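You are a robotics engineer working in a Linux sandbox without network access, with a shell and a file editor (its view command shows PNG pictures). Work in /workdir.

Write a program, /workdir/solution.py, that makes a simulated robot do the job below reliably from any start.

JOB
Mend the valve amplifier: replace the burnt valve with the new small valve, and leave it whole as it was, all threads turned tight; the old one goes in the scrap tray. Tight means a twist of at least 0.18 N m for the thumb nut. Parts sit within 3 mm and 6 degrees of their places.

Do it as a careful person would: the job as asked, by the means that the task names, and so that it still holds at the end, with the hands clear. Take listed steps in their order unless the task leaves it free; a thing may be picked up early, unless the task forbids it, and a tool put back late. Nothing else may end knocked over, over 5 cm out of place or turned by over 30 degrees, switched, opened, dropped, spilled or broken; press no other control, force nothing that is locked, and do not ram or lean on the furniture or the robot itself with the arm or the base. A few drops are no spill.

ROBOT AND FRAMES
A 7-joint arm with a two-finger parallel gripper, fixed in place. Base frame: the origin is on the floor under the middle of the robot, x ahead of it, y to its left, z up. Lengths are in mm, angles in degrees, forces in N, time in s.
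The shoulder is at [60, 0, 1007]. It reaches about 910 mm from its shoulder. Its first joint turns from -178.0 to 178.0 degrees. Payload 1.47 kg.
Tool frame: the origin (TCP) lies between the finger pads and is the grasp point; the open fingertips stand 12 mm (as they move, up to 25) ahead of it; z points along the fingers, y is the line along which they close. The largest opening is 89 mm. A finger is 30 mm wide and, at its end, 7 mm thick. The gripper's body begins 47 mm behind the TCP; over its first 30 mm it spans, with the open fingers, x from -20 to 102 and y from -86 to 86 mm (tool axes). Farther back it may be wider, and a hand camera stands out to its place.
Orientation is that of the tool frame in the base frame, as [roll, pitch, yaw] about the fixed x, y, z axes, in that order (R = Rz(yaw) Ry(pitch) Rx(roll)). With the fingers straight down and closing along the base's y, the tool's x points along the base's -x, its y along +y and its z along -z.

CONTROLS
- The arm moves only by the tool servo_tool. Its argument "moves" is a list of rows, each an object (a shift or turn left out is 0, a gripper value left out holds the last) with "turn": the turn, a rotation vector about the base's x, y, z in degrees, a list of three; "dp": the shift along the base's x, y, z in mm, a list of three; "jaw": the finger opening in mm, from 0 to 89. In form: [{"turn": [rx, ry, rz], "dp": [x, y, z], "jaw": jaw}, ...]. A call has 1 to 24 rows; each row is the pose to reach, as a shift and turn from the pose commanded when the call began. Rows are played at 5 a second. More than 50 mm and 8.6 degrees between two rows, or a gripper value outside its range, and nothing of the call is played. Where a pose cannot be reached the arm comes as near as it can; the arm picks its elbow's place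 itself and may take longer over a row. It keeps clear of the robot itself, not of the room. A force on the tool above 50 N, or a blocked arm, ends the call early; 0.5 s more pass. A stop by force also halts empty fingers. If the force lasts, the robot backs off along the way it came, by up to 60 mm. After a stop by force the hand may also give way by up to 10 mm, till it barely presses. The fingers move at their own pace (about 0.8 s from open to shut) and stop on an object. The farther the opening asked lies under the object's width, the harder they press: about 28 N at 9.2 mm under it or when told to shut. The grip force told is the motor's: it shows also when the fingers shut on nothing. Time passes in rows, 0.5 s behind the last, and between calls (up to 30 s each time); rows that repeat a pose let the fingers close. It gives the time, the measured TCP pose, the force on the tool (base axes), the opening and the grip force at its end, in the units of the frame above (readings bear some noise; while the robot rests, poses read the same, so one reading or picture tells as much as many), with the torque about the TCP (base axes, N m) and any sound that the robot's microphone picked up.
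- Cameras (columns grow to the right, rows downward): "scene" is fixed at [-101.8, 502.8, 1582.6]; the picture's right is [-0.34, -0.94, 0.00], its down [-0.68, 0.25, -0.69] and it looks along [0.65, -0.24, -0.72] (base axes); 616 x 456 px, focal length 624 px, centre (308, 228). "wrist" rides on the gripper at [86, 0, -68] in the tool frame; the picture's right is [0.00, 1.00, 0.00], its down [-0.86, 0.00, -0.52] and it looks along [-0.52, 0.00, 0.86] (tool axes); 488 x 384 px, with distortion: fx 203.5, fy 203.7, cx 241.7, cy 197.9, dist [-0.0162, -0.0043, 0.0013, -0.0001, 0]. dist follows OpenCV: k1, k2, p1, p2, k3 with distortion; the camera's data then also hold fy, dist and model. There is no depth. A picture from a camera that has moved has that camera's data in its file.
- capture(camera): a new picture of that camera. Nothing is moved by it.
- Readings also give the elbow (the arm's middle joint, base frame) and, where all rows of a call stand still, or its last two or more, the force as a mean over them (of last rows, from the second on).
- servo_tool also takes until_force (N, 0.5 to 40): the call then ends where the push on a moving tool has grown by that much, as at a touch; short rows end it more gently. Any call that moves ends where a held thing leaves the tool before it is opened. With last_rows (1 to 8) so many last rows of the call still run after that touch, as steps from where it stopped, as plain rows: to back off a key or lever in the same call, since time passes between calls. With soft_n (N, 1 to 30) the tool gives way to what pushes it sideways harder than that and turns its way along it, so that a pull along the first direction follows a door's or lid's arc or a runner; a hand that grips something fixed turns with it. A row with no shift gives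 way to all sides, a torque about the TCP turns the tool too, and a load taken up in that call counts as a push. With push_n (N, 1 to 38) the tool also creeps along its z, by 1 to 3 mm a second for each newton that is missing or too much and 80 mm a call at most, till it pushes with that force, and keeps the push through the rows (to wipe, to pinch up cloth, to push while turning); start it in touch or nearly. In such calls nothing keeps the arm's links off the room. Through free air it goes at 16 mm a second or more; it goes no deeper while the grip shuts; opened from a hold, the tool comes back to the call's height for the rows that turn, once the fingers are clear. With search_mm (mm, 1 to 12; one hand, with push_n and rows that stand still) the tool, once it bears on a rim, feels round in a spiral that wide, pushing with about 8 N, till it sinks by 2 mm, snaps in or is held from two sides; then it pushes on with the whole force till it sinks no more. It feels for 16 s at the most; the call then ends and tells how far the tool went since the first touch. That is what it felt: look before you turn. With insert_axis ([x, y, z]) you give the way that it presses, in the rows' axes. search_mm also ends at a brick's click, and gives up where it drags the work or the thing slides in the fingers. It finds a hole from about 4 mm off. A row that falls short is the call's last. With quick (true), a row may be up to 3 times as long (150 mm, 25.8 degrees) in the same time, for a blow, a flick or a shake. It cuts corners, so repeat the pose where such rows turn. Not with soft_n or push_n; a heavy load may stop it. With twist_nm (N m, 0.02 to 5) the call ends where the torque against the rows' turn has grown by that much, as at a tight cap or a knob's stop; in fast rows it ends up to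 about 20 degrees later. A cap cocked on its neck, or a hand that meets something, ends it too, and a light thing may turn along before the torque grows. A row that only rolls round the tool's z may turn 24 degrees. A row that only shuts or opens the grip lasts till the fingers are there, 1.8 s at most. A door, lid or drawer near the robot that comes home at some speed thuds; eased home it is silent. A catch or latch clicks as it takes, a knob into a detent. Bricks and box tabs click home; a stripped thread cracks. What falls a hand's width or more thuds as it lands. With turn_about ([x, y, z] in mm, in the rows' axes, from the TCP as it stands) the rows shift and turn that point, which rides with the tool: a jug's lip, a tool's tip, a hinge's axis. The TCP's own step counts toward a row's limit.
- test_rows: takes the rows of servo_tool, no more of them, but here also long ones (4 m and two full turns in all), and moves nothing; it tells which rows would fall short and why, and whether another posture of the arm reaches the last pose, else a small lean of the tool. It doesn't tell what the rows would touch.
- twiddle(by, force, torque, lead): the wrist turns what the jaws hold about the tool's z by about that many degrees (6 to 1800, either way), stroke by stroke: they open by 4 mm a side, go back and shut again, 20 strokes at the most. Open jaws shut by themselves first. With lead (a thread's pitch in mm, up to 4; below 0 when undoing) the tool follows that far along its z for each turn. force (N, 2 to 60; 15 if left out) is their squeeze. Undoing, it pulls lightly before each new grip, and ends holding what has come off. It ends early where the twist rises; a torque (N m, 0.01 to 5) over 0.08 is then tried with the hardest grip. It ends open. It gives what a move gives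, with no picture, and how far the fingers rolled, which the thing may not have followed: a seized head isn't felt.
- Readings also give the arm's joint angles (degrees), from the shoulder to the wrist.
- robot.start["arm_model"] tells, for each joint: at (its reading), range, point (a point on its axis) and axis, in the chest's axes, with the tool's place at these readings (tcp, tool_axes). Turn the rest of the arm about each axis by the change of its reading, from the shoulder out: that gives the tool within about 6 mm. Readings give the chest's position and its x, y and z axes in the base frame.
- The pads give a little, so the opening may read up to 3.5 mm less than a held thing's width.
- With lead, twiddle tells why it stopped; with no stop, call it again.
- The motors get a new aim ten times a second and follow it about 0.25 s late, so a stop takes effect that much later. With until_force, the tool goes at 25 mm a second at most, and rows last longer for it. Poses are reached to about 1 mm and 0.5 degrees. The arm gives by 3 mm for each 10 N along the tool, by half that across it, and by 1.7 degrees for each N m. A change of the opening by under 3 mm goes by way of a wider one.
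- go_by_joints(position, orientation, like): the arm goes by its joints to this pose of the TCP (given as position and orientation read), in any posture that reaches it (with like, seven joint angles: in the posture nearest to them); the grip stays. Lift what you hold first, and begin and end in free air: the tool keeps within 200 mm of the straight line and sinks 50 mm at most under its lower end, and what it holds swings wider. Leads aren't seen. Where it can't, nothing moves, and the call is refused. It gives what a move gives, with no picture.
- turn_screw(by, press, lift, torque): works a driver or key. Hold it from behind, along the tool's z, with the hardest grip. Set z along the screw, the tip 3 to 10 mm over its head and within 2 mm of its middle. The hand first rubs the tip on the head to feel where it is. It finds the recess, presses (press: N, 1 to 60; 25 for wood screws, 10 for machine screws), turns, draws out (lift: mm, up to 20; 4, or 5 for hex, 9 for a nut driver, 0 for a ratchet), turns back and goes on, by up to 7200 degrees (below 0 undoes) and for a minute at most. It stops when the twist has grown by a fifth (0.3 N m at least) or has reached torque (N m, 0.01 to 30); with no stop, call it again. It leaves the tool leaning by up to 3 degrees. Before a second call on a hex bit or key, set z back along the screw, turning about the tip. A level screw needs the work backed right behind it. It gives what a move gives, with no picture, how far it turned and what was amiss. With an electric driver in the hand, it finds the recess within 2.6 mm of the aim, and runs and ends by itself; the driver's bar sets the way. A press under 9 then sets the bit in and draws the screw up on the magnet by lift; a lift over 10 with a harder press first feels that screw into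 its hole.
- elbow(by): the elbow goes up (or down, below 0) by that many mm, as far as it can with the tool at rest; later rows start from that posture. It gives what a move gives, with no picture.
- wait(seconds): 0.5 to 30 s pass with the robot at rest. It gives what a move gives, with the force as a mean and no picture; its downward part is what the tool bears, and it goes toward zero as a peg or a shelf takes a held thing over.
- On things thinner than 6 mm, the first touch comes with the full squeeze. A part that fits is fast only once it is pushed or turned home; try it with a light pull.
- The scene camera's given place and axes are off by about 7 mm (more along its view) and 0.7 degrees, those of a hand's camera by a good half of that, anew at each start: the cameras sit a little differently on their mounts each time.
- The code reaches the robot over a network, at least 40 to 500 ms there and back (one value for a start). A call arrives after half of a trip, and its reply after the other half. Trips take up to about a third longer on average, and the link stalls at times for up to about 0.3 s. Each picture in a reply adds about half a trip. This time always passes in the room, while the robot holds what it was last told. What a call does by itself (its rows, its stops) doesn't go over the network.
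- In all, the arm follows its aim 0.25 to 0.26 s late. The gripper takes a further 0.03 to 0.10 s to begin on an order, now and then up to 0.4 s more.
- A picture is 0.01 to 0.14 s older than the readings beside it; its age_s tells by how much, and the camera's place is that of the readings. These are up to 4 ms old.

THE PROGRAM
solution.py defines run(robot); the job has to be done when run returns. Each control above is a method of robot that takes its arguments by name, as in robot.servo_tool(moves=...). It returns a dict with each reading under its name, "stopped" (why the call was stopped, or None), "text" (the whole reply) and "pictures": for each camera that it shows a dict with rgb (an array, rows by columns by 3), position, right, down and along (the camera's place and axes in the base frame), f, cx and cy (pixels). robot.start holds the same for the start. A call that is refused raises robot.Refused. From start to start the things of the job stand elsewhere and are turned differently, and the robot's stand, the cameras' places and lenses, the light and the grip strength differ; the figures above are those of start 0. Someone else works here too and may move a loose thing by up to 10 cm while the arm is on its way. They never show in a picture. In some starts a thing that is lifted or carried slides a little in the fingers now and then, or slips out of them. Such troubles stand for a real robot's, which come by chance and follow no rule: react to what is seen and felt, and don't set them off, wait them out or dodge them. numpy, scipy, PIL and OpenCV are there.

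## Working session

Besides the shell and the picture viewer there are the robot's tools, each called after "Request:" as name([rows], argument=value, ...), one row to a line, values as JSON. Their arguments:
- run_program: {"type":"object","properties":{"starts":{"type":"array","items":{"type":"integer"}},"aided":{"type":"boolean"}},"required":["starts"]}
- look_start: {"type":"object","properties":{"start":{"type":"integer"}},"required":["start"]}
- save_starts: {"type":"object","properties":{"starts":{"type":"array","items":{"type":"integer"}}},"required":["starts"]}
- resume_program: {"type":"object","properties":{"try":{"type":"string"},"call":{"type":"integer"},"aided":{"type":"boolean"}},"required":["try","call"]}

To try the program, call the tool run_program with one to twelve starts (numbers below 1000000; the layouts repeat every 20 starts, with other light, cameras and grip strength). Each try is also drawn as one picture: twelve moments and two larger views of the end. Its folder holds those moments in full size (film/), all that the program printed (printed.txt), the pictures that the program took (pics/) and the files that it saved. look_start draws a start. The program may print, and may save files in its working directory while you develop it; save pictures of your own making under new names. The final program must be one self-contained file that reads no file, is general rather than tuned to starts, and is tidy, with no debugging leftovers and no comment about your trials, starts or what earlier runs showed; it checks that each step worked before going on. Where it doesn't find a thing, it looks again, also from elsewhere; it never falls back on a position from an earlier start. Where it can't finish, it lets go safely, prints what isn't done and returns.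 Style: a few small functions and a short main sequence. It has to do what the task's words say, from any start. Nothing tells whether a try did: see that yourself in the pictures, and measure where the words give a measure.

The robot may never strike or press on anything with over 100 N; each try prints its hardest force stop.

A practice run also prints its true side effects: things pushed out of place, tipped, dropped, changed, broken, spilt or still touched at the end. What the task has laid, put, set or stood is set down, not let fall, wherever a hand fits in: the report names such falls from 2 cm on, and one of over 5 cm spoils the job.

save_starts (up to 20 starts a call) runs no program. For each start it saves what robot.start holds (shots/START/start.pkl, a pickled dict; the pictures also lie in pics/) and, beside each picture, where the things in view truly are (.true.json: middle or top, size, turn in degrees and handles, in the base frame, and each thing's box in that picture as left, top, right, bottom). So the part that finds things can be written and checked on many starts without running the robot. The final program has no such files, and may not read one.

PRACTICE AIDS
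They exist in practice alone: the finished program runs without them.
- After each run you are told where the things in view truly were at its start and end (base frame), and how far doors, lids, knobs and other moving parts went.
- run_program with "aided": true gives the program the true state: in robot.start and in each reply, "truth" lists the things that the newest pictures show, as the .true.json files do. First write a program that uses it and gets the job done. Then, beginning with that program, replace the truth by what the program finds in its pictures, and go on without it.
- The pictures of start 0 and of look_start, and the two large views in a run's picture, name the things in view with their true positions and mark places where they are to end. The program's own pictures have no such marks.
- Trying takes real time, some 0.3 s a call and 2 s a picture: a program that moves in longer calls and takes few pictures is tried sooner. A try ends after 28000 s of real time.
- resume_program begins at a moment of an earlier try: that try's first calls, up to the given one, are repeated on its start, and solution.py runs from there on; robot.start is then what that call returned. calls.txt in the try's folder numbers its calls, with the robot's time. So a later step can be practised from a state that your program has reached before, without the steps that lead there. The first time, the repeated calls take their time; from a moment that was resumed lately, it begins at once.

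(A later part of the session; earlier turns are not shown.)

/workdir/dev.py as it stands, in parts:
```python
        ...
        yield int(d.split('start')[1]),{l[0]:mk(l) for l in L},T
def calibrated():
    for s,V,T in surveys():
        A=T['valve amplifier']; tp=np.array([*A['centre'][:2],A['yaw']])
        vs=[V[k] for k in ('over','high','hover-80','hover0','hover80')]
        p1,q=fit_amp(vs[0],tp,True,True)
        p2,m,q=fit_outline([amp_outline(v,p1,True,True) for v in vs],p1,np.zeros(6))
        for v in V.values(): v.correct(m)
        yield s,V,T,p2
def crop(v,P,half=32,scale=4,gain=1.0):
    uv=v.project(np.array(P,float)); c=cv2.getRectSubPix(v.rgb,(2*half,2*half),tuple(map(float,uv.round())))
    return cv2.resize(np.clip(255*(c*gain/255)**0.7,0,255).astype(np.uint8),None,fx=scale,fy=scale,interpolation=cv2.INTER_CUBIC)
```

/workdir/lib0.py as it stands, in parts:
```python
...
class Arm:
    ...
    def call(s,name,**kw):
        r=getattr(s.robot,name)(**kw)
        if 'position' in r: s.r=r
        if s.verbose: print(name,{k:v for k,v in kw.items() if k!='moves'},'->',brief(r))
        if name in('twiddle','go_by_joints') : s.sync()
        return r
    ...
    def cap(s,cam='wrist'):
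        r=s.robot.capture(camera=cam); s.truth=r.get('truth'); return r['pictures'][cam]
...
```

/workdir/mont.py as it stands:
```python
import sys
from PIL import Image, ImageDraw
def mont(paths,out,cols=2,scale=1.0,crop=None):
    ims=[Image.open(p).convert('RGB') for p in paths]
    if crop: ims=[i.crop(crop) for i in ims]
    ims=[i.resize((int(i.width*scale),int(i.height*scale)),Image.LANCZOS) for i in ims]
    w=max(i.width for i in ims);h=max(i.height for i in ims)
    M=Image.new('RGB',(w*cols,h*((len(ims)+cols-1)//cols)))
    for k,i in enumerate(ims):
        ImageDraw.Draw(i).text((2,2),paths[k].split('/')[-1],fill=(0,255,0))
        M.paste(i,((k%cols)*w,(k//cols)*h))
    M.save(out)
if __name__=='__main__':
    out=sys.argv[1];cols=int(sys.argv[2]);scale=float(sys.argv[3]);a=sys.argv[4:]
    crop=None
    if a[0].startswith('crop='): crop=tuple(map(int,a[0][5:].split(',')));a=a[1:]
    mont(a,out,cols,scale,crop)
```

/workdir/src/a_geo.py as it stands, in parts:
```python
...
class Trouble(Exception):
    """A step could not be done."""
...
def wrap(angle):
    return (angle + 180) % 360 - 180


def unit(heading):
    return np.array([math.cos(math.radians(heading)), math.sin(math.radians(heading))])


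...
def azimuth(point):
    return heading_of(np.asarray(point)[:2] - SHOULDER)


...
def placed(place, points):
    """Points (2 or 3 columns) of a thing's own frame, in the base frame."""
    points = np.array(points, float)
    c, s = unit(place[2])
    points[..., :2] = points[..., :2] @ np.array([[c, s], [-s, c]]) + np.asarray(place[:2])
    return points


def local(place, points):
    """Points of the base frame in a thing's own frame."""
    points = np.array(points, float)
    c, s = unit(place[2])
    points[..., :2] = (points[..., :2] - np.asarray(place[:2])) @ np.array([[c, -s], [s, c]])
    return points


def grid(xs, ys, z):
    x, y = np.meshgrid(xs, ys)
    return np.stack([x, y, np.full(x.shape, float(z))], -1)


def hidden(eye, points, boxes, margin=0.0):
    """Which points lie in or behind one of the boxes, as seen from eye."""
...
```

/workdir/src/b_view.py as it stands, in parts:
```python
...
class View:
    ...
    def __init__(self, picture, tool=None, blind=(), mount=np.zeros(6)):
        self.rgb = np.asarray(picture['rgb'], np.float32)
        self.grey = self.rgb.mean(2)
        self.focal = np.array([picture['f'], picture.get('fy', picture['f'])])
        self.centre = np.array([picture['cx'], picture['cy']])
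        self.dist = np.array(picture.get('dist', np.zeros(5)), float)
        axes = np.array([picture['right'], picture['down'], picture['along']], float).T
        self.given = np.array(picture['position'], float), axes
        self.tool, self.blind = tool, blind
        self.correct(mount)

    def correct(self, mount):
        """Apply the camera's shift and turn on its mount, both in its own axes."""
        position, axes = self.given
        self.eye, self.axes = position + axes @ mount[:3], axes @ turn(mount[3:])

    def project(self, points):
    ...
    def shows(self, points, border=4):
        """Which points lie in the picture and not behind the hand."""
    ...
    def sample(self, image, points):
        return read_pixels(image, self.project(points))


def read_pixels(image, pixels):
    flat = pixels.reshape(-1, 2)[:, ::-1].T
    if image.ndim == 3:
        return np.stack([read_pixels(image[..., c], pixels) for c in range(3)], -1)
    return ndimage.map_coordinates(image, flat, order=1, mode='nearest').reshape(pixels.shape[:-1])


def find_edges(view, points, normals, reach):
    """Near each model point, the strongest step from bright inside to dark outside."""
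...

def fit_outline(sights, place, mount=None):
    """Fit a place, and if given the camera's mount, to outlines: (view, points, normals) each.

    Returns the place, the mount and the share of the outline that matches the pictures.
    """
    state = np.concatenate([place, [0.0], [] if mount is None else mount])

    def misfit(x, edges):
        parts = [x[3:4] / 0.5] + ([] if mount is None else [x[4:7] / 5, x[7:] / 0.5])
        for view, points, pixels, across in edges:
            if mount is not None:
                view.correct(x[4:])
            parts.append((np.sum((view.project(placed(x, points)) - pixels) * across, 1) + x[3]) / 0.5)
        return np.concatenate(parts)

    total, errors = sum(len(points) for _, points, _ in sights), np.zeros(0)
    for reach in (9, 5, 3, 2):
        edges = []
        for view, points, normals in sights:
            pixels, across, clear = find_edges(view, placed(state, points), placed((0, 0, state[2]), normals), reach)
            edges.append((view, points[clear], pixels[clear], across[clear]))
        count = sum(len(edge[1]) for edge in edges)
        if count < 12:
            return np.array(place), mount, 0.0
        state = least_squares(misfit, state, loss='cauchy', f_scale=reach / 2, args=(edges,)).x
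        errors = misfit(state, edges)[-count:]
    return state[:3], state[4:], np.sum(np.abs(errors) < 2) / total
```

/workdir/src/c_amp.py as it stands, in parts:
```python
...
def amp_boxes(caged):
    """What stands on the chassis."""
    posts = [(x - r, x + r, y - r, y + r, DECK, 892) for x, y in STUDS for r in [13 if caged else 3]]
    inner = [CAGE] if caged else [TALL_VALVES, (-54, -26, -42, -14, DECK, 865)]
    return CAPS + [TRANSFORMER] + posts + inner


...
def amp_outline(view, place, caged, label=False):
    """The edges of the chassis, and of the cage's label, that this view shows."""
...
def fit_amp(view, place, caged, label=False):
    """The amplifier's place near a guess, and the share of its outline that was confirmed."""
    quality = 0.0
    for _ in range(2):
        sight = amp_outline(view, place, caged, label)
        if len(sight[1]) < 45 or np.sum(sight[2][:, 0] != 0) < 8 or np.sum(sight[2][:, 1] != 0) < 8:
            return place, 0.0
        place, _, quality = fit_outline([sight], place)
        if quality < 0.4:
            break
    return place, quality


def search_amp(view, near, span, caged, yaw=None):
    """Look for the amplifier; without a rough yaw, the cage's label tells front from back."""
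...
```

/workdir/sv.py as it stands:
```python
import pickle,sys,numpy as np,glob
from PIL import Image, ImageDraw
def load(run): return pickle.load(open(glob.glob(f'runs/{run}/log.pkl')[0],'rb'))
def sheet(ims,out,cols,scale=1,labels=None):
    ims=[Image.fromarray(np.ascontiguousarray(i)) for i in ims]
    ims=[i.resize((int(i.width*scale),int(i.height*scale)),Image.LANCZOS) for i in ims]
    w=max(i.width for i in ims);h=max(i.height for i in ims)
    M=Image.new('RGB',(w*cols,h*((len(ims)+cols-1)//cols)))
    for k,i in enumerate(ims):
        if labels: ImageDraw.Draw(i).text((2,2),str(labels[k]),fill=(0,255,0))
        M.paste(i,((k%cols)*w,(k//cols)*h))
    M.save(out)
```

View /workdir/view/a.png

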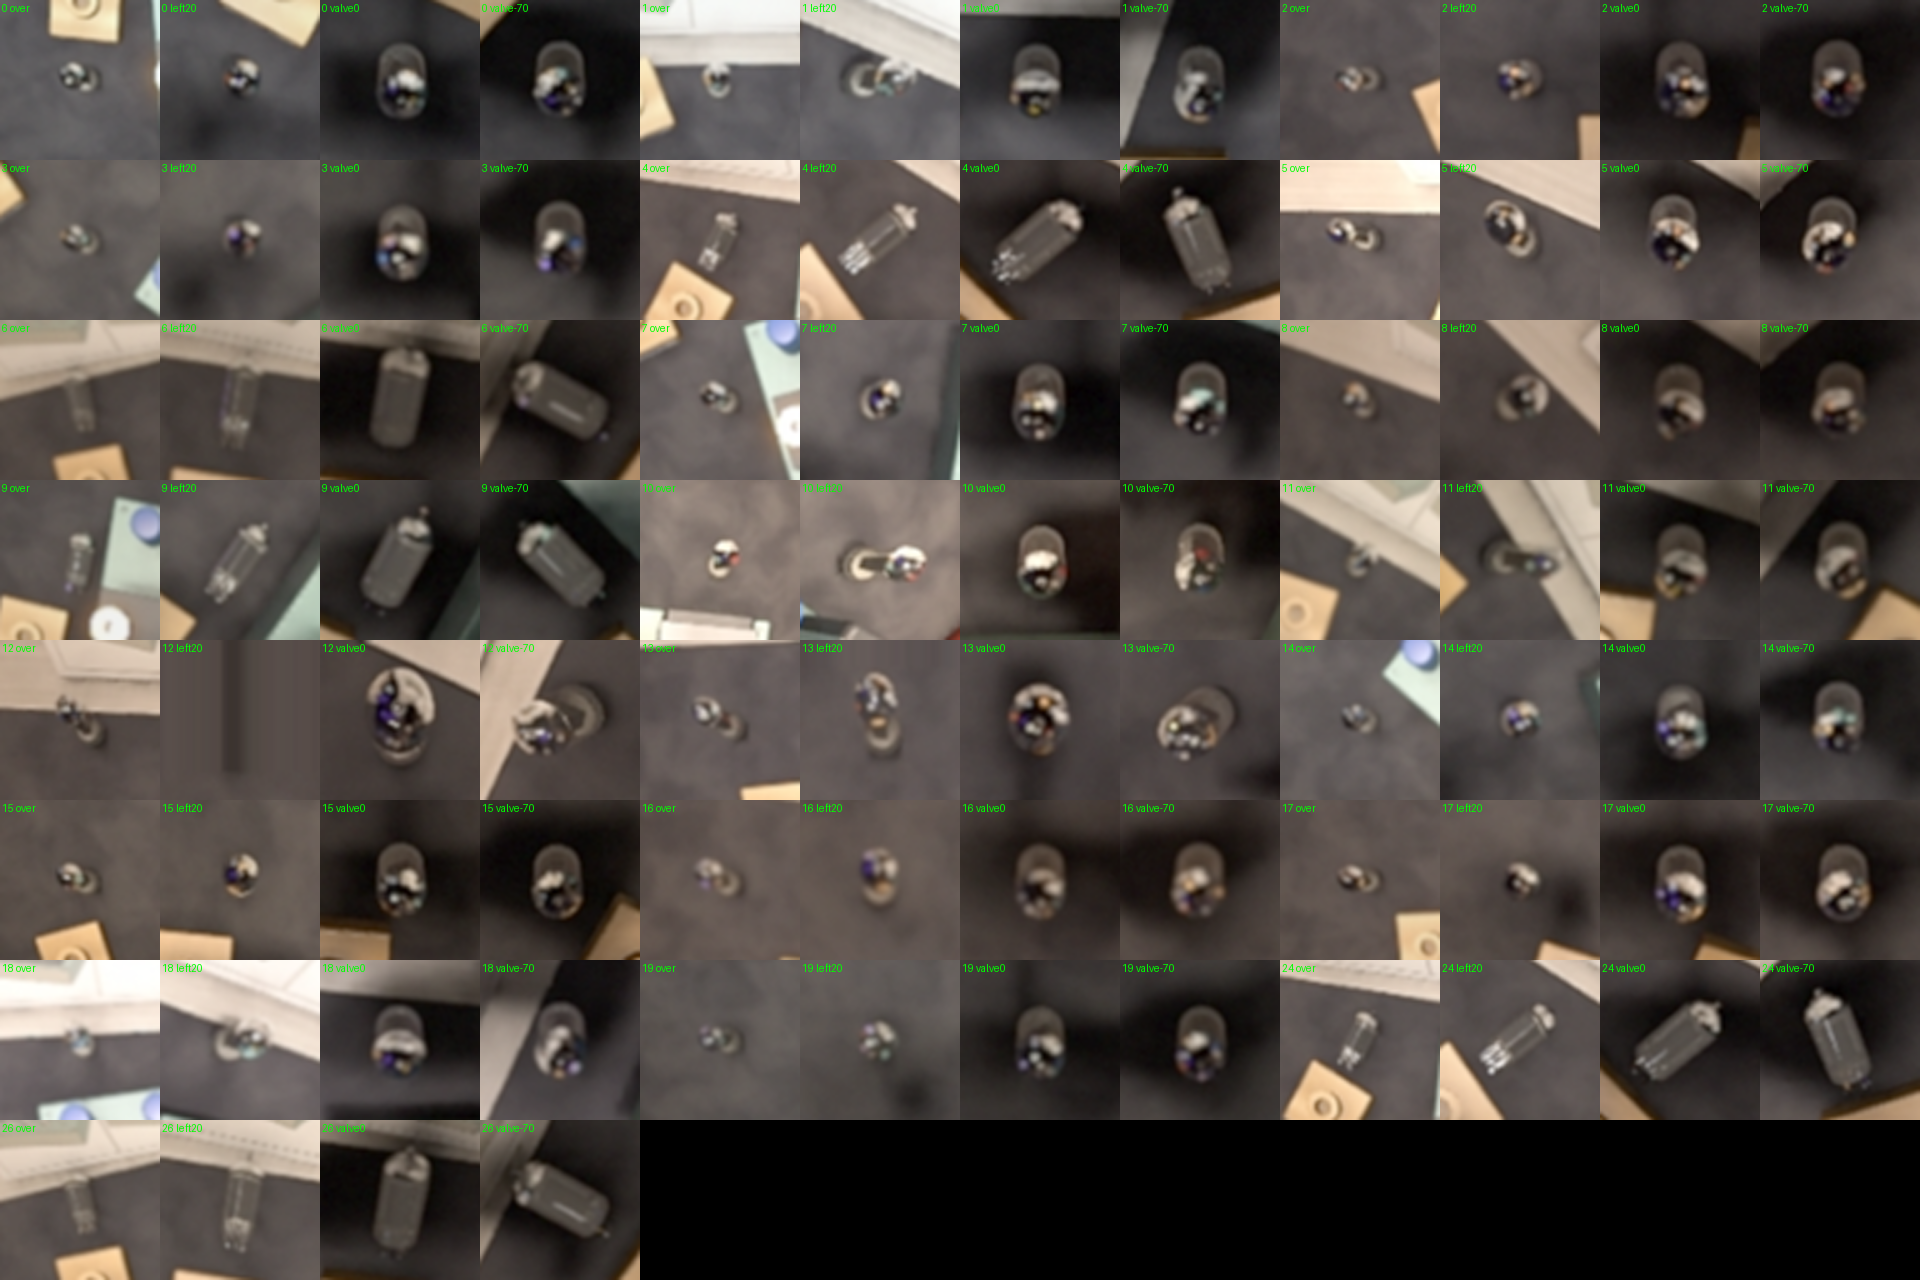

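```bash
cd /workdir; tail -5 runs/015_start0/calls.txt | cut -c1-200; cat lib0.py > solution.py; cat >> solution.py <<'E'
def run(robot):
    a=Arm(robot); a.verbose=False
    def nut():
        a.cap(); return [(t['centre'],t['yaw']) for t in a.truth if t['name']=='thumb nut' and t['centre'][2]>850 or t['name']=='valve amplifier']
    print(a.yaw,nut())
    for k in range(22):
        r=a.call('servo_tool',moves=[{'turn':[0,0,-2],'jaw':0}]*3)
        print(round(a.yaw,1),r['ft_torque'],r['gripper_width'],r['finger_force'],r.get('mean force'),r['stopped'],'heard' in r['text'] and r['text'], nut() if k%3==2 else '')
    print(r['text'])
    for k in range(2):
        r=a.call('servo_tool',moves=[{'turn':[0,0,-3*i],'jaw':0} for i in range(1,11)],twist_nm=0.6)
        print(round(a.yaw,1),r['ft_torque'],r['gripper_width'],r['stopped'],'heard' in r['text'] and r['text'],nut())
E
```

```text
316 573.7 s servo_tool
317 578.1 s servo_tool
318 579.5 s servo_tool
319 579.7 s capture
320 581.1 s wait
```

Request:
resume_program(try="015_start0", call=320, aided=true)

```text
start 0: the program ran to its end; ended at 622 s after 34 calls; force stops 0; side effects: va nut a is still touched; picture: runs/020_start0/film.png
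truly, at the start (base frame, mm): valve amplifier middle [506.0, 400.0, 819.0], turned -46.0 degrees; valve cage middle [485.0, 380.0, 838.0], turned -46.0 degrees; tall valve middle [485.0, 380.0, 838.0], turned -46.0 degrees; tall valve middle [513.0, 352.0, 838.0], turned -46.0 degrees; small valve middle [365.0, 520.0, 777.0], turned -57.0 degrees; shield can middle [458.0, 409.0, 833.0], turned -46.0 degrees; thumb nut middle [432.0, 435.0, 884.0], turned -46.0 degrees; thumb nut middle [538.0, 326.0, 884.0], turned -46.0 degrees; scrap top [749.0, 307.0, 754.0], turned -53.0 degrees
truly, at the end (base frame, mm): valve amplifier middle [505.0, 400.0, 819.0], turned -46.0 degrees; valve cage middle [485.0, 379.0, 838.0], turned -45.0 degrees; tall valve middle [485.0, 380.0, 838.0], turned -46.0 degrees; tall valve middle [513.0, 352.0, 838.0], turned -46.0 degrees; shield can middle [457.0, 409.0, 833.0], turned -46.0 degrees; thumb nut middle [432.0, 434.0, 884.0], turned 2.0 degrees; thumb nut middle [528.0, 198.0, 758.0], turned -5.0 degrees; valve holder middle [416.0, 560.0, 762.0], turned -54.0 degrees; amplifier leaflet middle [625.0, 611.0, 883.0], turned -40.0 degrees; scrap tray middle [750.0, 307.0, 764.0], turned -53.0 degrees
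.04, 0.11] None False 
129.0 [0.1, -0.11, 0.12] 25.3 27.4 [-1.66, -2.56, 1.2] None False [([505.0, 400.0, 819.0], -46.0), ([432.0, 434.0, 884.0], 21.0)]
127.2 [-0.03, 0.0, 0.15] 25.3 27.8 [-3.52, -3.32, 1.03] None False 
125.3 [-0.03, 0.05, 0.14] 25.3 28.4 [-3.28, -2.68, 1.18] None False 
123.3 [-0.01, 0.05, 0.09] 25.3 27.9 [-2.11, -3.39, 0.83] None False [([505.0, 400.0, 819.0], -46.0), ([432.0, 434.0, 884.0], 17.0)]
121.4 [-0.06, 0.05, 0.13] 25.3 27.9 [-0.08, -0.59, 0.03] None False 
119.4 [0.1, -0.11, 0.2] 25.3 28.2 [0.04, -0.32, 0.29] None False 
117.4 [0.1, -0.16, 0.12] 24.7 27.6 [-0.08, 0.27, 0.59] None False [([505.0, 400.0, 819.0], -46.0), ([432.0, 434.0, 884.0], 12.0)]
115.2 [-0.04, -0.1, 0.26] 25.0 27.9 [-2.51, -2.49, 0.02] None False 
113.3 [0.03, -0.1, 0.26] 25.0 27.8 [-2.44, -1.43, -0.03] None False 
111.6 [0.06, 0.01, 0.25] 25.0 28.1 [-0.89, -0.44, 0.04] None False [([505.0, 400.0, 819.0], -46.0), ([432.0, 434.0, 884.0], 9.0)]
109.5 [-0.06, 0.21, 0.19] 25.0 27.8 [-1.54, 0.61, 0.07] None False 
107.5 [-0.04, 0.06, 0.2] 25.0 27.5 [-2.58, 0.11, 0.05] None False 
105.3 [-0.02, 0.24, 0.3] 25.4 28.0 [-3.29, -2.37, -0.14] None False [([505.0, 400.0, 819.0], -46.0), ([432.0, 434.0, 884.0], 5.0)]
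103.4 [0.05, -0.07, 0.29] 25.4 28.0 [-3.57, -2.46, 0.42] None False 
101.3 [-0.01, -0.06, 0.21] 25.4 28.4 [-3.37, -1.97, 0.17] None False 
99.5 [-0.06, -0.03, 0.21] 25.4 27.5 [-3.75, -1.95, -0.09] None False [([505.0, 400.0, 819.0], -46.0), ([432.0, 434.0, 884.0], 4.0)]
97.5 [-0.11, 0.21, 0.21] 25.4 27.8 [-3.0, -1.55, -0.02] None False 
95.3 [-0.05, 0.09, 0.18] 25.7 27.9 [-3.86, -3.39, -0.16] None False 
93.4 [0.05, -0.14, 0.08] 25.7 27.8 [-2.72, -1.38, 0.07] None False [([505.0, 400.0, 819.0], -46.0), ([432.0, 434.0, 884.0], 3.0)]
91.0 [0.0, -0.07, 0.1] 25.7 28.1 [-3.16, -2.84, 0.29] None False 
t: 614.2
position: [432.2, 433.9, 902.4]
orientation: [-179.9, -0.2, 91.0]
wrist_force: [-2.7, -0.7, 0.0]
mean force: [-3.16, -2.84, 0.29]
ft_torque: [0.0, -0.07, 0.1]
gripper_width: 25.7
finger_force: 28.1
joint angles: [27.5, 24.8, 25.7, 97.8, -11.8, 60.1, -34.0]
elbow: [197.2, 96.0, 1254.1]
joints allow a turn about the tool's z of: [220.0, -170.0]
chest position: [-0.1, 0.0, 1007.0]
chest axes: [[1.0, 0.0, 0.0001], [0.0, 1.0, 0.0001], [-0.0001, -0.0001, 1.0]]
61.4 [-0.01, -0.09, 0.18] 25.7 None False [([505.0, 400.0, 819.0], -46.0), ([432.0, 434.0, 884.0], 3.0)]
31.4 [0.02, 0.07, 0.2] 25.7 None False [([505.0, 400.0, 819.0], -46.0), ([432.0, 434.0, 884.0], 2.0)]
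```

```bash
cd /workdir; python3 mont.py view/a.png 4 1 runs/011_start0/pics/{169,178,181,193}_wrist.png runs/013_start0/pics/{217,223,233,242}_wrist.png runs/014_start0/pics/{251,257,273,306}_wrist.png
```

```text
(no output)
```

View /workdir/view/a.png

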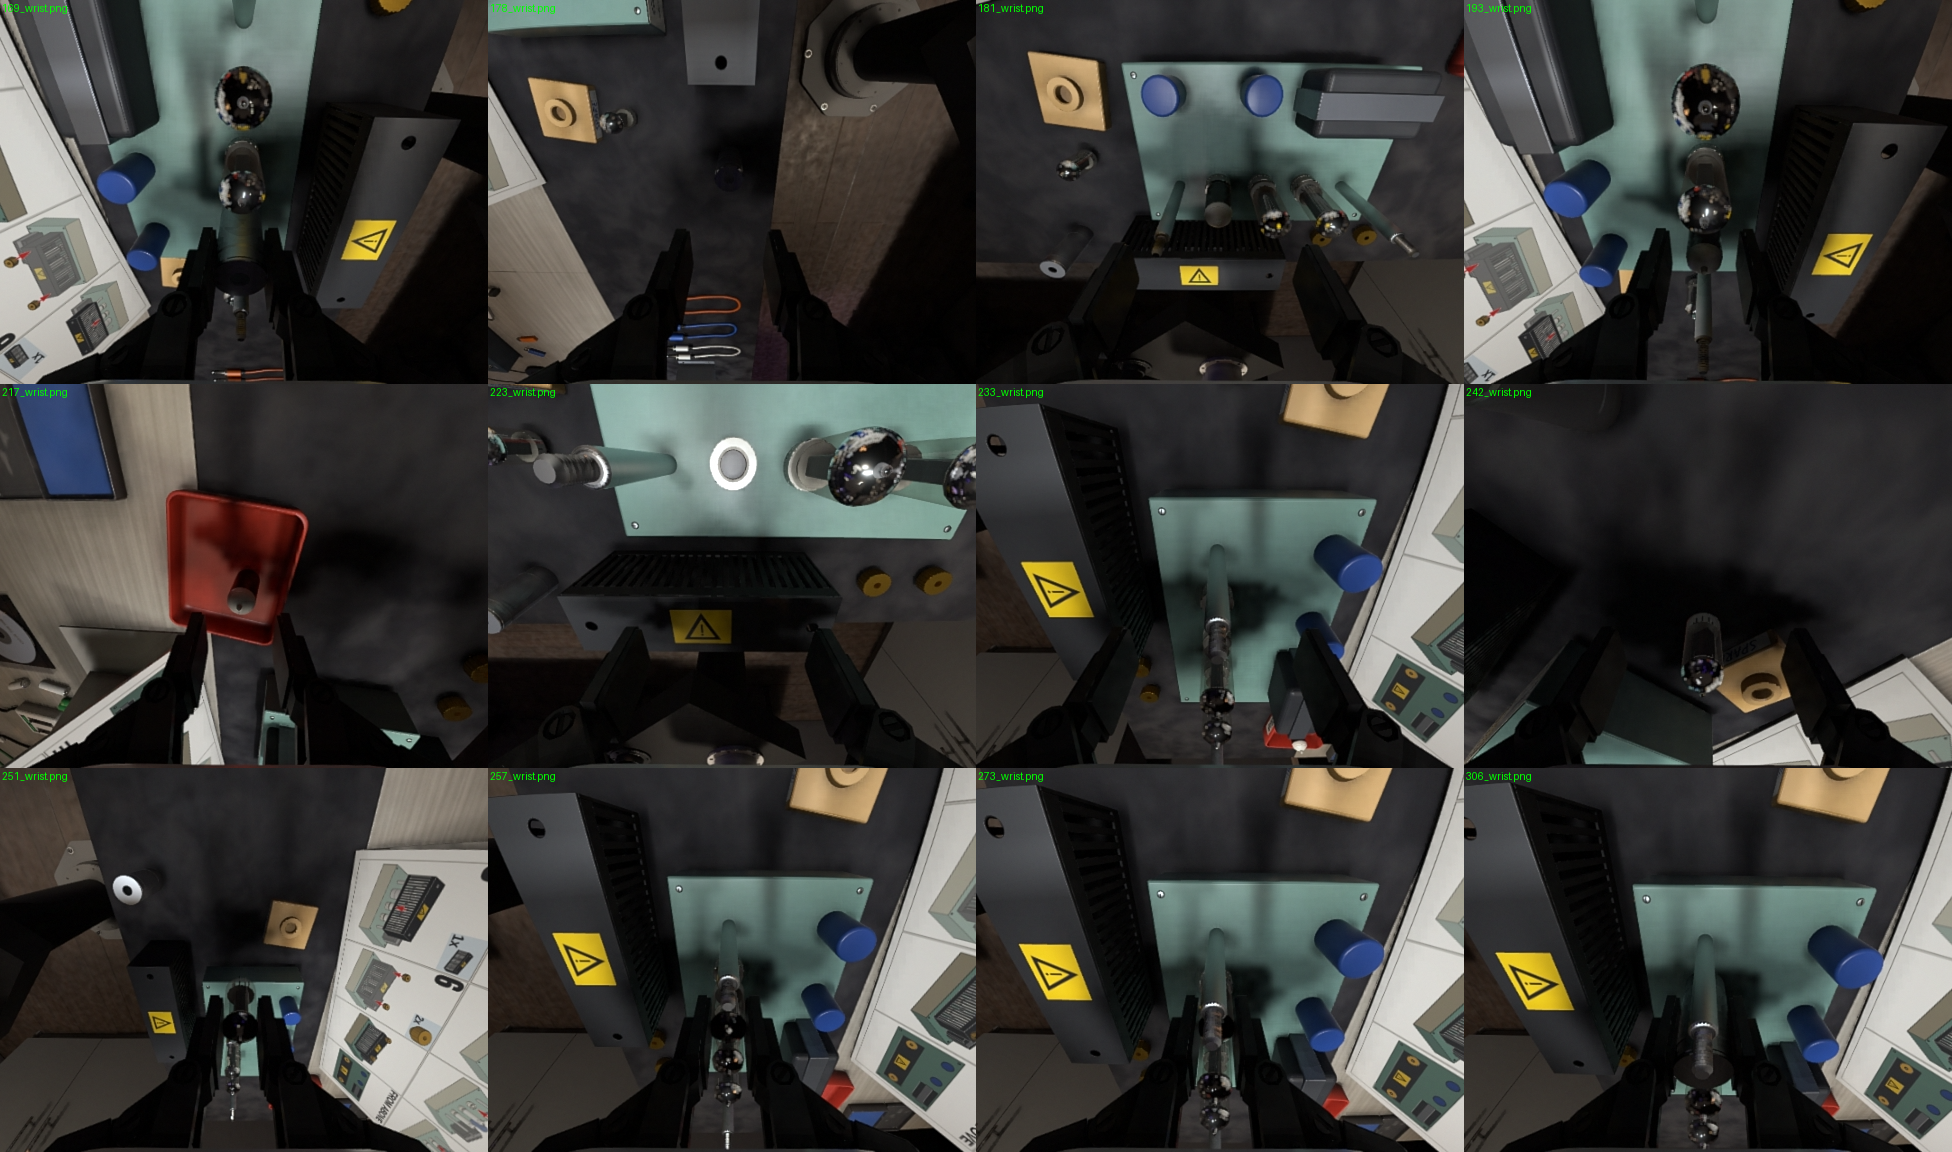

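```bash
cd /workdir; cat > src/d_mat.py <<'E'

# ---------------------------------------------------------------- finding the mat

def find_mat(views, amp):
    """A frame on the mat's back edge behind the amplifier: x to the right, y toward the leaflet."""
    facing = azimuth(amp) - 90
    best = (-1.0, None)
    levels = [np.log(view.grey + 8) for view in views]
    for yaw in facing + np.arange(-42, 42.1, 1.0):
        plane = placed((amp[0], amp[1], yaw), grid(np.arange(-450, 301, 10), np.arange(40, 340, 2), TABLE))
        rise = np.zeros(len(plane) - 4)
        for view, level in zip(views, levels):
            shown = view.shows(plane) & ~hidden(local(amp, view.eye), local(amp, plane), [CHASSIS] + amp_boxes(True), 4)
            bright = view.sample(level, plane)
            rise += (np.clip(bright[4:] - bright[:-4], 0, 1) * shown[4:] * shown[:-4]).sum(1)
        if rise.max() > best[0]:
            best = (rise.max(), np.array([*placed((amp[0], amp[1], yaw), (0, 44 + 2 * rise.argmax())), yaw]))
    return best[1]

E
cat > t5.py <<'E'
from dev import *
ims=[];lab=[]
for s,V,T,p in calibrated():
    t=time.time(); m=find_mat([V['over']],p); t=time.time()-t
    o=[s,m.round(1),'robot',local(m,SHOULDER).round(),'amp',local(m,p[:2]).round(),round(wrap(p[2]-m[2]))]
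    for n in ('amplifier leaflet','small valve','valve holder','scrap'):
        if n in T: o+=[n[-5:],local(m,T[n].get('centre',T[n].get('top'))[:2]).round(),round(wrap(T[n]['yaw']-m[2]))]
    print(*o)
    if s in (0,1,3,6,10,12,16,18):
        P=placed(m,grid(np.arange(-650,450,2),np.arange(100,-420,-2),750)); v=V['over']
        im=(255*(v.sample(v.rgb,P)/255)**0.6).astype(np.uint8)
        for y in (0,-300,-350): im[(100-y)//2,::4]=(0,255,0)
        ims.append(im); lab.append(s)
print(t)
sheet(ims,'view/a.png',3,1,lab)
E
python3 t5.py
```

```text
0 [601.4 494.2 -45.2] robot [ -31. -732.] amp [   0. -134.] -1 aflet [-66.  99.] 5 valve [-185. -149.] -12 older [-177.  -85.] -9 scrap [237. -27.] -8
1 [544.3 480.2 -44.5] robot [  -9. -682.] amp [   0. -182.] -7 aflet [-35. 119.] 0 valve [-14. -21.] 93 older [-93. -34.] 21 scrap [ 225. -190.] -39
2 [575.9 449.5 -44.8] robot [ -49. -682.] amp [  -0. -124.] -15 aflet [-11. 106.] -4 valve [-270. -141.] 139 older [-194. -176.] 15 scrap [ 237. -166.] -20
3 [580.6 511.6 -44.7] robot [ -10. -730.] amp [  -0. -156.] 52 aflet [-11.  93.] 1 valve [-173. -151.] -16 older [-267. -102.] 32 scrap [ 242. -163.] -19
4 [448.4 506.4 -45.1] robot [  85. -633.] amp [  0. -98.] 1 aflet [-38. 113.] 1 valve [-193.  -46.] 157 older [-215. -109.] -24 scrap [246. -81.] -20
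5 [495.7 464.6 -44.8] robot [  18. -637.] amp [   0. -122.] 7 aflet [-62. 115.] 0 valve [-314.  -28.] 167 older [-221.  -88.] -26 scrap [ 219. -151.] -22
6 [ 460.9 -563.8 -135.1] robot [-114. -682.] amp [  -0. -146.] -1 aflet [-54.  98.] -3 valve [-205.  -20.] -3 older [-211.  -96.] -2 scrap [272. -64.] -29
7 [608.2 488.4 -44.9] robot [ -43. -733.] amp [   0. -118.] 11 aflet [ 43. 104.] -2 valve [-156. -121.] -135 older [-228.  -44.] 19 scrap [ 250. -151.] -16
8 [380.1 502.5 -44.8] robot [ 127. -582.] amp [   0. -214.] 6 aflet [ 13. 117.] -1 valve [-208.  -27.] -9 older [-172. -198.] 4 scrap [258. -77.] -29
9 [528.6 493.  -45.2] robot [  19. -680.] amp [   0. -128.] -10 aflet [-81. 100.] -2 valve [-137.  -85.] -12 older [-183. -153.] -13 scrap [ 223. -116.] 22
10 [823.4  10.5 -89.9] robot [  10. -763.] amp [   0. -202.] -5 aflet [ 65. 112.] -3 valve [ 77. -89.] 7 older [-153.  -63.] 16 scrap [243. -91.] -23
11 [355.4 598.9 -45.1] robot [ 216. -632.] amp [  -0. -208.] -1 aflet [132. 120.] 0 valve [  6. -19.] -41 older [-22. -83.] 9 scrap [429. -47.] 1
12 [588.1 579.3 -44.9] robot [  34. -783.] amp [   0. -126.] 33 aflet [-46. 119.] 0 valve [-229.  -21.] 106 older [-215. -169.] -28 scrap [ 239. -129.] 5
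13 [622.7 544.7 -45.1] robot [ -12. -783.] amp [  -0. -124.] -34 aflet [ 33. 116.] 0 valve [-290.  -72.] -78 older [-253. -153.] 4 scrap [ 245. -146.] -27
14 [628.1 540.2 -44.8] robot [ -23. -784.] amp [  -0. -136.] 46 aflet [-38. 109.] -1 valve [-157. -201.] 38 older [-272.  -71.] -3 scrap [230. -82.] -25
15 [568.7 511.8 -46.4] robot [  20. -721.] amp [   0. -154.] 10 aflet [-76.  93.] 0 valve [-225. -127.] -138 older [-235. -198.] 17 scrap [ 220. -122.] 8
16 [485.  539.3 -45.2] robot [  83. -682.] amp [   0. -158.] -41 aflet [ 6. 98.] 1 valve [-261.  -82.] 120 older [-177. -170.] 1 scrap [ 251. -168.] 17
17 [723.3 -49.8 -89.6] robot [ -54. -663.] amp [   0. -148.] -5 aflet [-49.  94.] -3 valve [-224.  -89.] 122 older [-175. -154.] -4 scrap [287. -68.] -21
18 [723.9 -22.7 -89.5] robot [ -28. -664.] amp [   0. -126.] 5 aflet [-62. 121.] 0 valve [-81. -10.] 1 older [-276.  -55.] -17 scrap [ 211. -142.] -5
19 [502.2 523.4 -44.8] robot [  55. -683.] amp [   0. -164.] 44 aflet [-80. 120.] 0 valve [-230. -151.] -121 older [-234.  -33.] 20 scrap [ 265. -122.] 26
24 [449.3 506.4 -45.2] robot [  85. -633.] amp [ -0. -98.] 1 aflet [-39. 113.] 1 valve [-194.  -46.] 157 older [-216. -110.] -24 scrap [245. -80.] -20
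26 [ 457.9 -562.3 -135.2] robot [-114. -679.] amp [   0. -144.] 0 aflet [-55. 101.] -3 valve [-206.  -17.] -3 older [-212.  -93.] -2 scrap [271. -60.] -29
1.343294620513916
```

View /workdir/view/a.png

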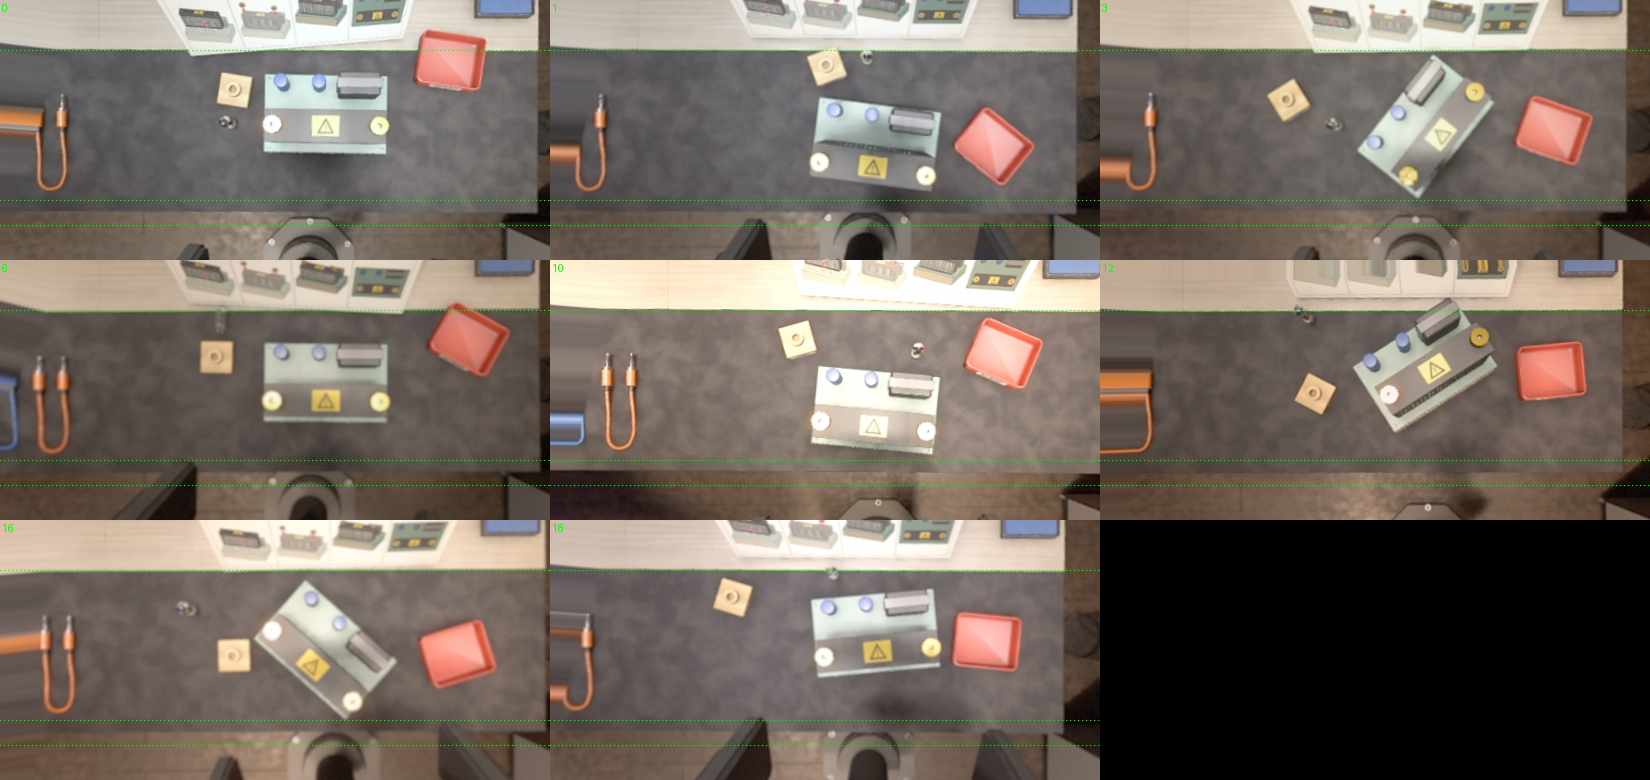

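```bash
cd /workdir; cat > src/e_parts.py <<'E'

# ---------------------------------------------------------------- finding round parts

class Round:
    """A kind of round part: (height, radius) up its outline, its length and its grip height."""

    def __init__(self, name, profile, length, grip):
        self.name, self.profile, self.length, self.grip = name, np.array(profile, float), length, grip
        self.radius = self.profile[:, 1].max()

    def axis(self, spot):
        """Middle and foot-to-head direction at a spot: (x, y, level, heading or None if standing)."""
        x, y, level, heading = spot
        if heading is None:
            return np.array([x, y, level + self.length / 2]), np.array([0, 0, 1.0])
        return np.array([x, y, level + self.radius]), at(unit(heading), 0)

    def outline(self, view, middle, axis, count=40):
        """Pixels along the silhouette, and their outward normals."""
        side = np.cross(axis, [0.6, 0.8, 0] if abs(axis[2]) > 0.7 else [0, 0, 1])
        side /= np.linalg.norm(side)
        angles = np.linspace(0, 2 * math.pi, 32, endpoint=False)[:, None]
        ring = np.cos(angles) * side + np.sin(angles) * np.cross(axis, side)
        points = np.vstack([middle + (h - self.length / 2) * axis + r * ring for h, r in self.profile])
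        hull = cv2.convexHull(view.project(points).astype(np.float32))[:, 0].astype(float)
        hull = np.vstack([hull, hull[:1]])
        run = np.concatenate([[0], np.cumsum(np.linalg.norm(np.diff(hull, axis=0), axis=1))])
        steps = np.linspace(0, run[-1], count, endpoint=False)
        pixels = np.stack([np.interp(steps, run, hull[:, k]) for k in (0, 1)], 1)
        normals = (np.roll(pixels, -1, 0) - np.roll(pixels, 1, 0))[:, ::-1] * [1, -1]
        normals /= np.linalg.norm(normals, axis=1, keepdims=True) + 1e-9
        return pixels, normals * np.sign(np.sum(normals * (pixels - pixels.mean(0))))


VALVE = Round('valve', [(7, 9), (9, 10.5), (43, 10.5), (47, 9), (50, 5.5), (51, 2)], 54, 57)
CAN = Round('can', [(0, 14), (65, 14)], 65, 66)
NUT = Round('nut', [(0, 12.7), (16, 12.7)], 16, 27)


def slopes(view):
    """The picture's relative change of brightness to the right and downward."""
    if view.slopes is None:
        level = np.log(cv2.GaussianBlur(view.grey, (0, 0), 0.7) + 10)
        view.slopes = np.stack(np.gradient(level)[::-1], -1)
    return view.slopes


def outline_match(view, kind, spot, shifts):
    """How well the picture shows the part's outline, with calm around it, at each shift of spot."""
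    middle, axis = kind.axis(spot)
    pixels, normals = kind.outline(view, middle, axis)
    pixels = pixels + (view.project(middle + shifts) - view.project(middle))[:, None]
    on, out = read_pixels(slopes(view), pixels), read_pixels(slopes(view), pixels + 3 * normals)
    across, along = np.abs((on * normals).sum(-1)), np.abs((on * normals[:, ::-1] * [1, -1]).sum(-1))
    edge = np.maximum(across - 0.7 * along, 0)
    busy = np.linalg.norm(out, axis=-1)
    return (edge / (edge + 0.04) - 0.6 * busy / (busy + 0.08)).mean(1)


def fit_round(views, kind, near, level, reach, headings):
    """The best spot within reach of near for one of these headings (None: standing), and its match."""
    def best(spots, reach, step):
        shifts = grid(*[np.arange(-reach, reach + step / 2, step)] * 2, 0).reshape(-1, 3)
        found = []
        for spot in spots:
            match = np.mean([outline_match(view, kind, spot, shifts) for view in views], 0)
            found.append((match.max(), (*(spot[:2] + shifts[match.argmax(), :2]), *spot[2:])))
        return max(found, key=lambda item: item[0])

    match, spot = best([(near[0], near[1], level, heading) for heading in headings], reach, 1.5)
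    for step in (0.75, 0.25):
        turns = [None] if spot[3] is None else spot[3] + step * np.arange(-12, 13, 4)
        match, spot = best([(*spot[:3], heading) for heading in turns], 4 * step, step)
    return spot, match

E
python3 - <<'E'
s=open('/workdir/src/b_view.py').read()
s=s.replace("self.tool, self.blind = tool, blind","self.tool, self.blind, self.slopes = tool, blind, None")
s=s.replace("""    flat = pixels.reshape(-1, 2)[:, ::-1].T
    if image.ndim == 3:
        return np.stack([read_pixels(image[..., c], pixels) for c in range(3)], -1)
    return ndimage.map_coordinates(image, flat, order=1, mode='nearest').reshape(pixels.shape[:-1])
""","""    flat = pixels.reshape(-1, 2).astype(np.float32)
    rows = np.pad(flat, ((0, -len(flat) % 512 or 512), (0, 0))).reshape(-1, 512, 2)
    values = cv2.remap(np.asarray(image, np.float32), rows, None, cv2.INTER_LINEAR, borderMode=cv2.BORDER_REPLICATE)
    return values.reshape(-1, *image.shape[2:])[:len(flat)].reshape(pixels.shape[:-1] + image.shape[2:])
""")
old=s[s.index('def fit_outline'):]
new='''def match_outline(sight, place, reach):
    """Pair the points of a sight (view, points, normals) with edges in its picture."""
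    view, points, normals = sight
    pixels, across, clear = find_edges(view, placed(place, points), placed((0, 0, place[2]), normals), reach)
    return view, points[clear], pixels[clear], across[clear]


def solve_place(matches, place, slack, mount=None):
    """The place, and if given the camera's mount, that best explain the matched edges."""
    def misfit(x):
        parts = [x[3:4] - 0.3] + ([] if mount is None else [x[4:7] / 10, x[7:]])
        for view, points, pixels, across in matches:
            if mount is not None:
                view.correct(x[4:])
            parts.append(np.sum((view.project(placed(x, points)) - pixels) * across, 1) + x[3])
        return np.concatenate(parts)

    start = np.concatenate([place, [0.3], [] if mount is None else mount])
    x = least_squares(misfit, start, loss='cauchy', f_scale=slack).x
    good = np.sum(np.abs(misfit(x)[len(x) - 3:]) < 1)
    return x[:3], x[4:], good


def fit_outline(sight, place):
    """The place that fits a sight near a guess, and the share of the outline that confirms it."""
    good = 0
    for reach in (9, 5, 3, 2):
        match = match_outline(sight, place, reach)
        if len(match[1]) < 12:
            return place, 0.0
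        place, _, good = solve_place([match], place, reach / 4)
    return place, good / len(sight[1])

'''
s=s.replace(old,new)
open('/workdir/src/b_view.py','w').write(s)
s=open('/workdir/src/c_amp.py').read()
s=s.replace("place, _, quality = fit_outline([sight], place)","place, quality = fit_outline(sight, place)")
s+='''
def calibrate(views, place):
    """The amplifier's place and the camera's mount, from views at several heights and headings."""
    fits = [(view, *search_amp(view, place, 21, True, place[2])) for view in views]
    fits = [(view, fit_amp(view, own, True, True)[0]) for view, own, quality in fits if quality > 0.7]
    if len(fits) < 4:
        raise Trouble('the amplifier is not seen well enough')
    mount = np.zeros(6)
    for slack in (3, 0.5):
        matches = [match_outline(amp_outline(view, own, True, True), own, 3) for view, own in fits]
        place, mount, _ = solve_place(matches, place, slack, mount)
        fits = [(view, place) for view, _ in fits]
    return place, mount

'''
open('/workdir/src/c_amp.py','w').write(s)
s=open('/workdir/dev.py').read()
s=s.replace("""        p2,m,q=fit_outline([amp_outline(v,p1,True,True) for v in vs],p1,np.zeros(6))
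""","""        if s not in cal: cal[s]=calibrate(vs,p1); pickle.dump(cal,open('cal.pkl','wb'))
        p2,m=cal[s]
""").replace("def calibrated():\n","def calibrated():\n    import os\n    cal=pickle.load(open('cal.pkl','rb')) if os.path.exists('cal.pkl') else {}\n")
open('/workdir/dev.py','w').write(s)
E
cat > t6.py <<'E'
from dev import *
ims=[];lab=[]
for s,V,T,p in calibrated():
    nuts=np.array(list(T['nuts'])); e=[nuts[np.linalg.norm(nuts-x,axis=1).argmin()]-x for x in placed(p,STUDS)]
    tv=T['small valve']; c=np.array(tv['centre']); t=time.time()
    vs=[V['valve0'],V['valve-70']]; near=c[:2]+[5,-4]
    a,ma=fit_round(vs,VALVE,near,750,18,[None]); b,mb=fit_round(vs,VALVE,near,750,18,range(0,360,15))
    sp=a if ma>mb else b
    one=[np.round(fit_round([v],VALVE,near,750,18,[sp[3]])[0][:2]-c[:2],1) for v in vs]
    nul=max(fit_round(vs,VALVE,c[:2]+(SHOULDER-c[:2])*0.08,750,12,[None]+list(range(0,360,15)))[1],0)
    print(s,'nuts',np.round(e,1).ravel(),'tilt',tv['tilt'],tv['yaw'],round(ma,2),round(mb,2),'null',round(nul,2),np.round(sp[:2]-c[:2],1),sp[3],*one,round(time.time()-t,1))
    for v in vs:
        im=crop(v,c,32,3); px,_=VALVE.outline(v,*VALVE.axis(sp)); px=((px-v.project(c.astype(float)).round()+32)*3).astype(int)
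        for q in px: cv2.circle(im,tuple(map(int,q)),1,(0,255,0),-1)
        ims.append(im); lab.append(s)
sheet(ims,'view/a.png',10,1,lab)
E
python3 t6.py
```

```text
0 nuts [-1.5 -0.1 -0.8  0.6] tilt 0 -57.0 0.68 0.36 null 0.16 [0.5 0.2] None [ 0.2 -0.8] [0.5 0.2] 0.2
1 nuts [ 1.3 -0.7  1.2 -0.4] tilt 0 48.0 0.62 0.33 null 0.18 [-1.2  0.8] None [-1.2  0.8] [-1.2  0.8] 0.2
2 nuts [-0.2 -0.3 -0.3  0.3] tilt 0 94.0 0.69 0.33 null 0.22 [1.  0.2] None [ 1.  -0.5] [0.2 0.5] 0.2
3 nuts [-0.8  0.2 -0.7 -0.3] tilt 0 -61.0 0.62 0.32 null 0.15 [ 1.2 -0.8] None [ 1.2 -0.5] [ 2.8 -0.8] 0.2
4 nuts [ 1.  -0.4  1.3 -1.1] tilt 90 112.0 0.22 0.63 null 0.19 [-0.5  0.8] 203.0 [0.  0.5] [-0.8  0.8] 0.2
5 nuts [-1.  -0.4 -0.6 -0.9] tilt 0 122.0 0.6 0.3 null 0.12 [2. 1.] None [1.5 1.5] [0.5 1.8] 0.2
6 nuts [-0.6  0.2 -0.9  0.5] tilt 90 -138.0 0.27 0.63 null 0.41 [ 0.5 -0.2] 312.0 [ 0.5 -0.5] [0.8 0. ] 0.2Traceback (most recent call last):
  File "/workdir/t6.py", line 3, in <module>
    for s,V,T,p in calibrated():
                   ~~~~~~~~~~^^
  File "/workdir/dev.py", line 22, in calibrated
    if s not in cal: cal[s]=calibrate(vs,p1); pickle.dump(cal,open('cal.pkl','wb'))
                            ~~~~~~~~~^^^^^^^
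  File "/workdir/src/c_amp.py", line 74, in calibrate
    raise Trouble('the amplifier is not seen well enough')
dev.Trouble: the amplifier is not seen well enough
```

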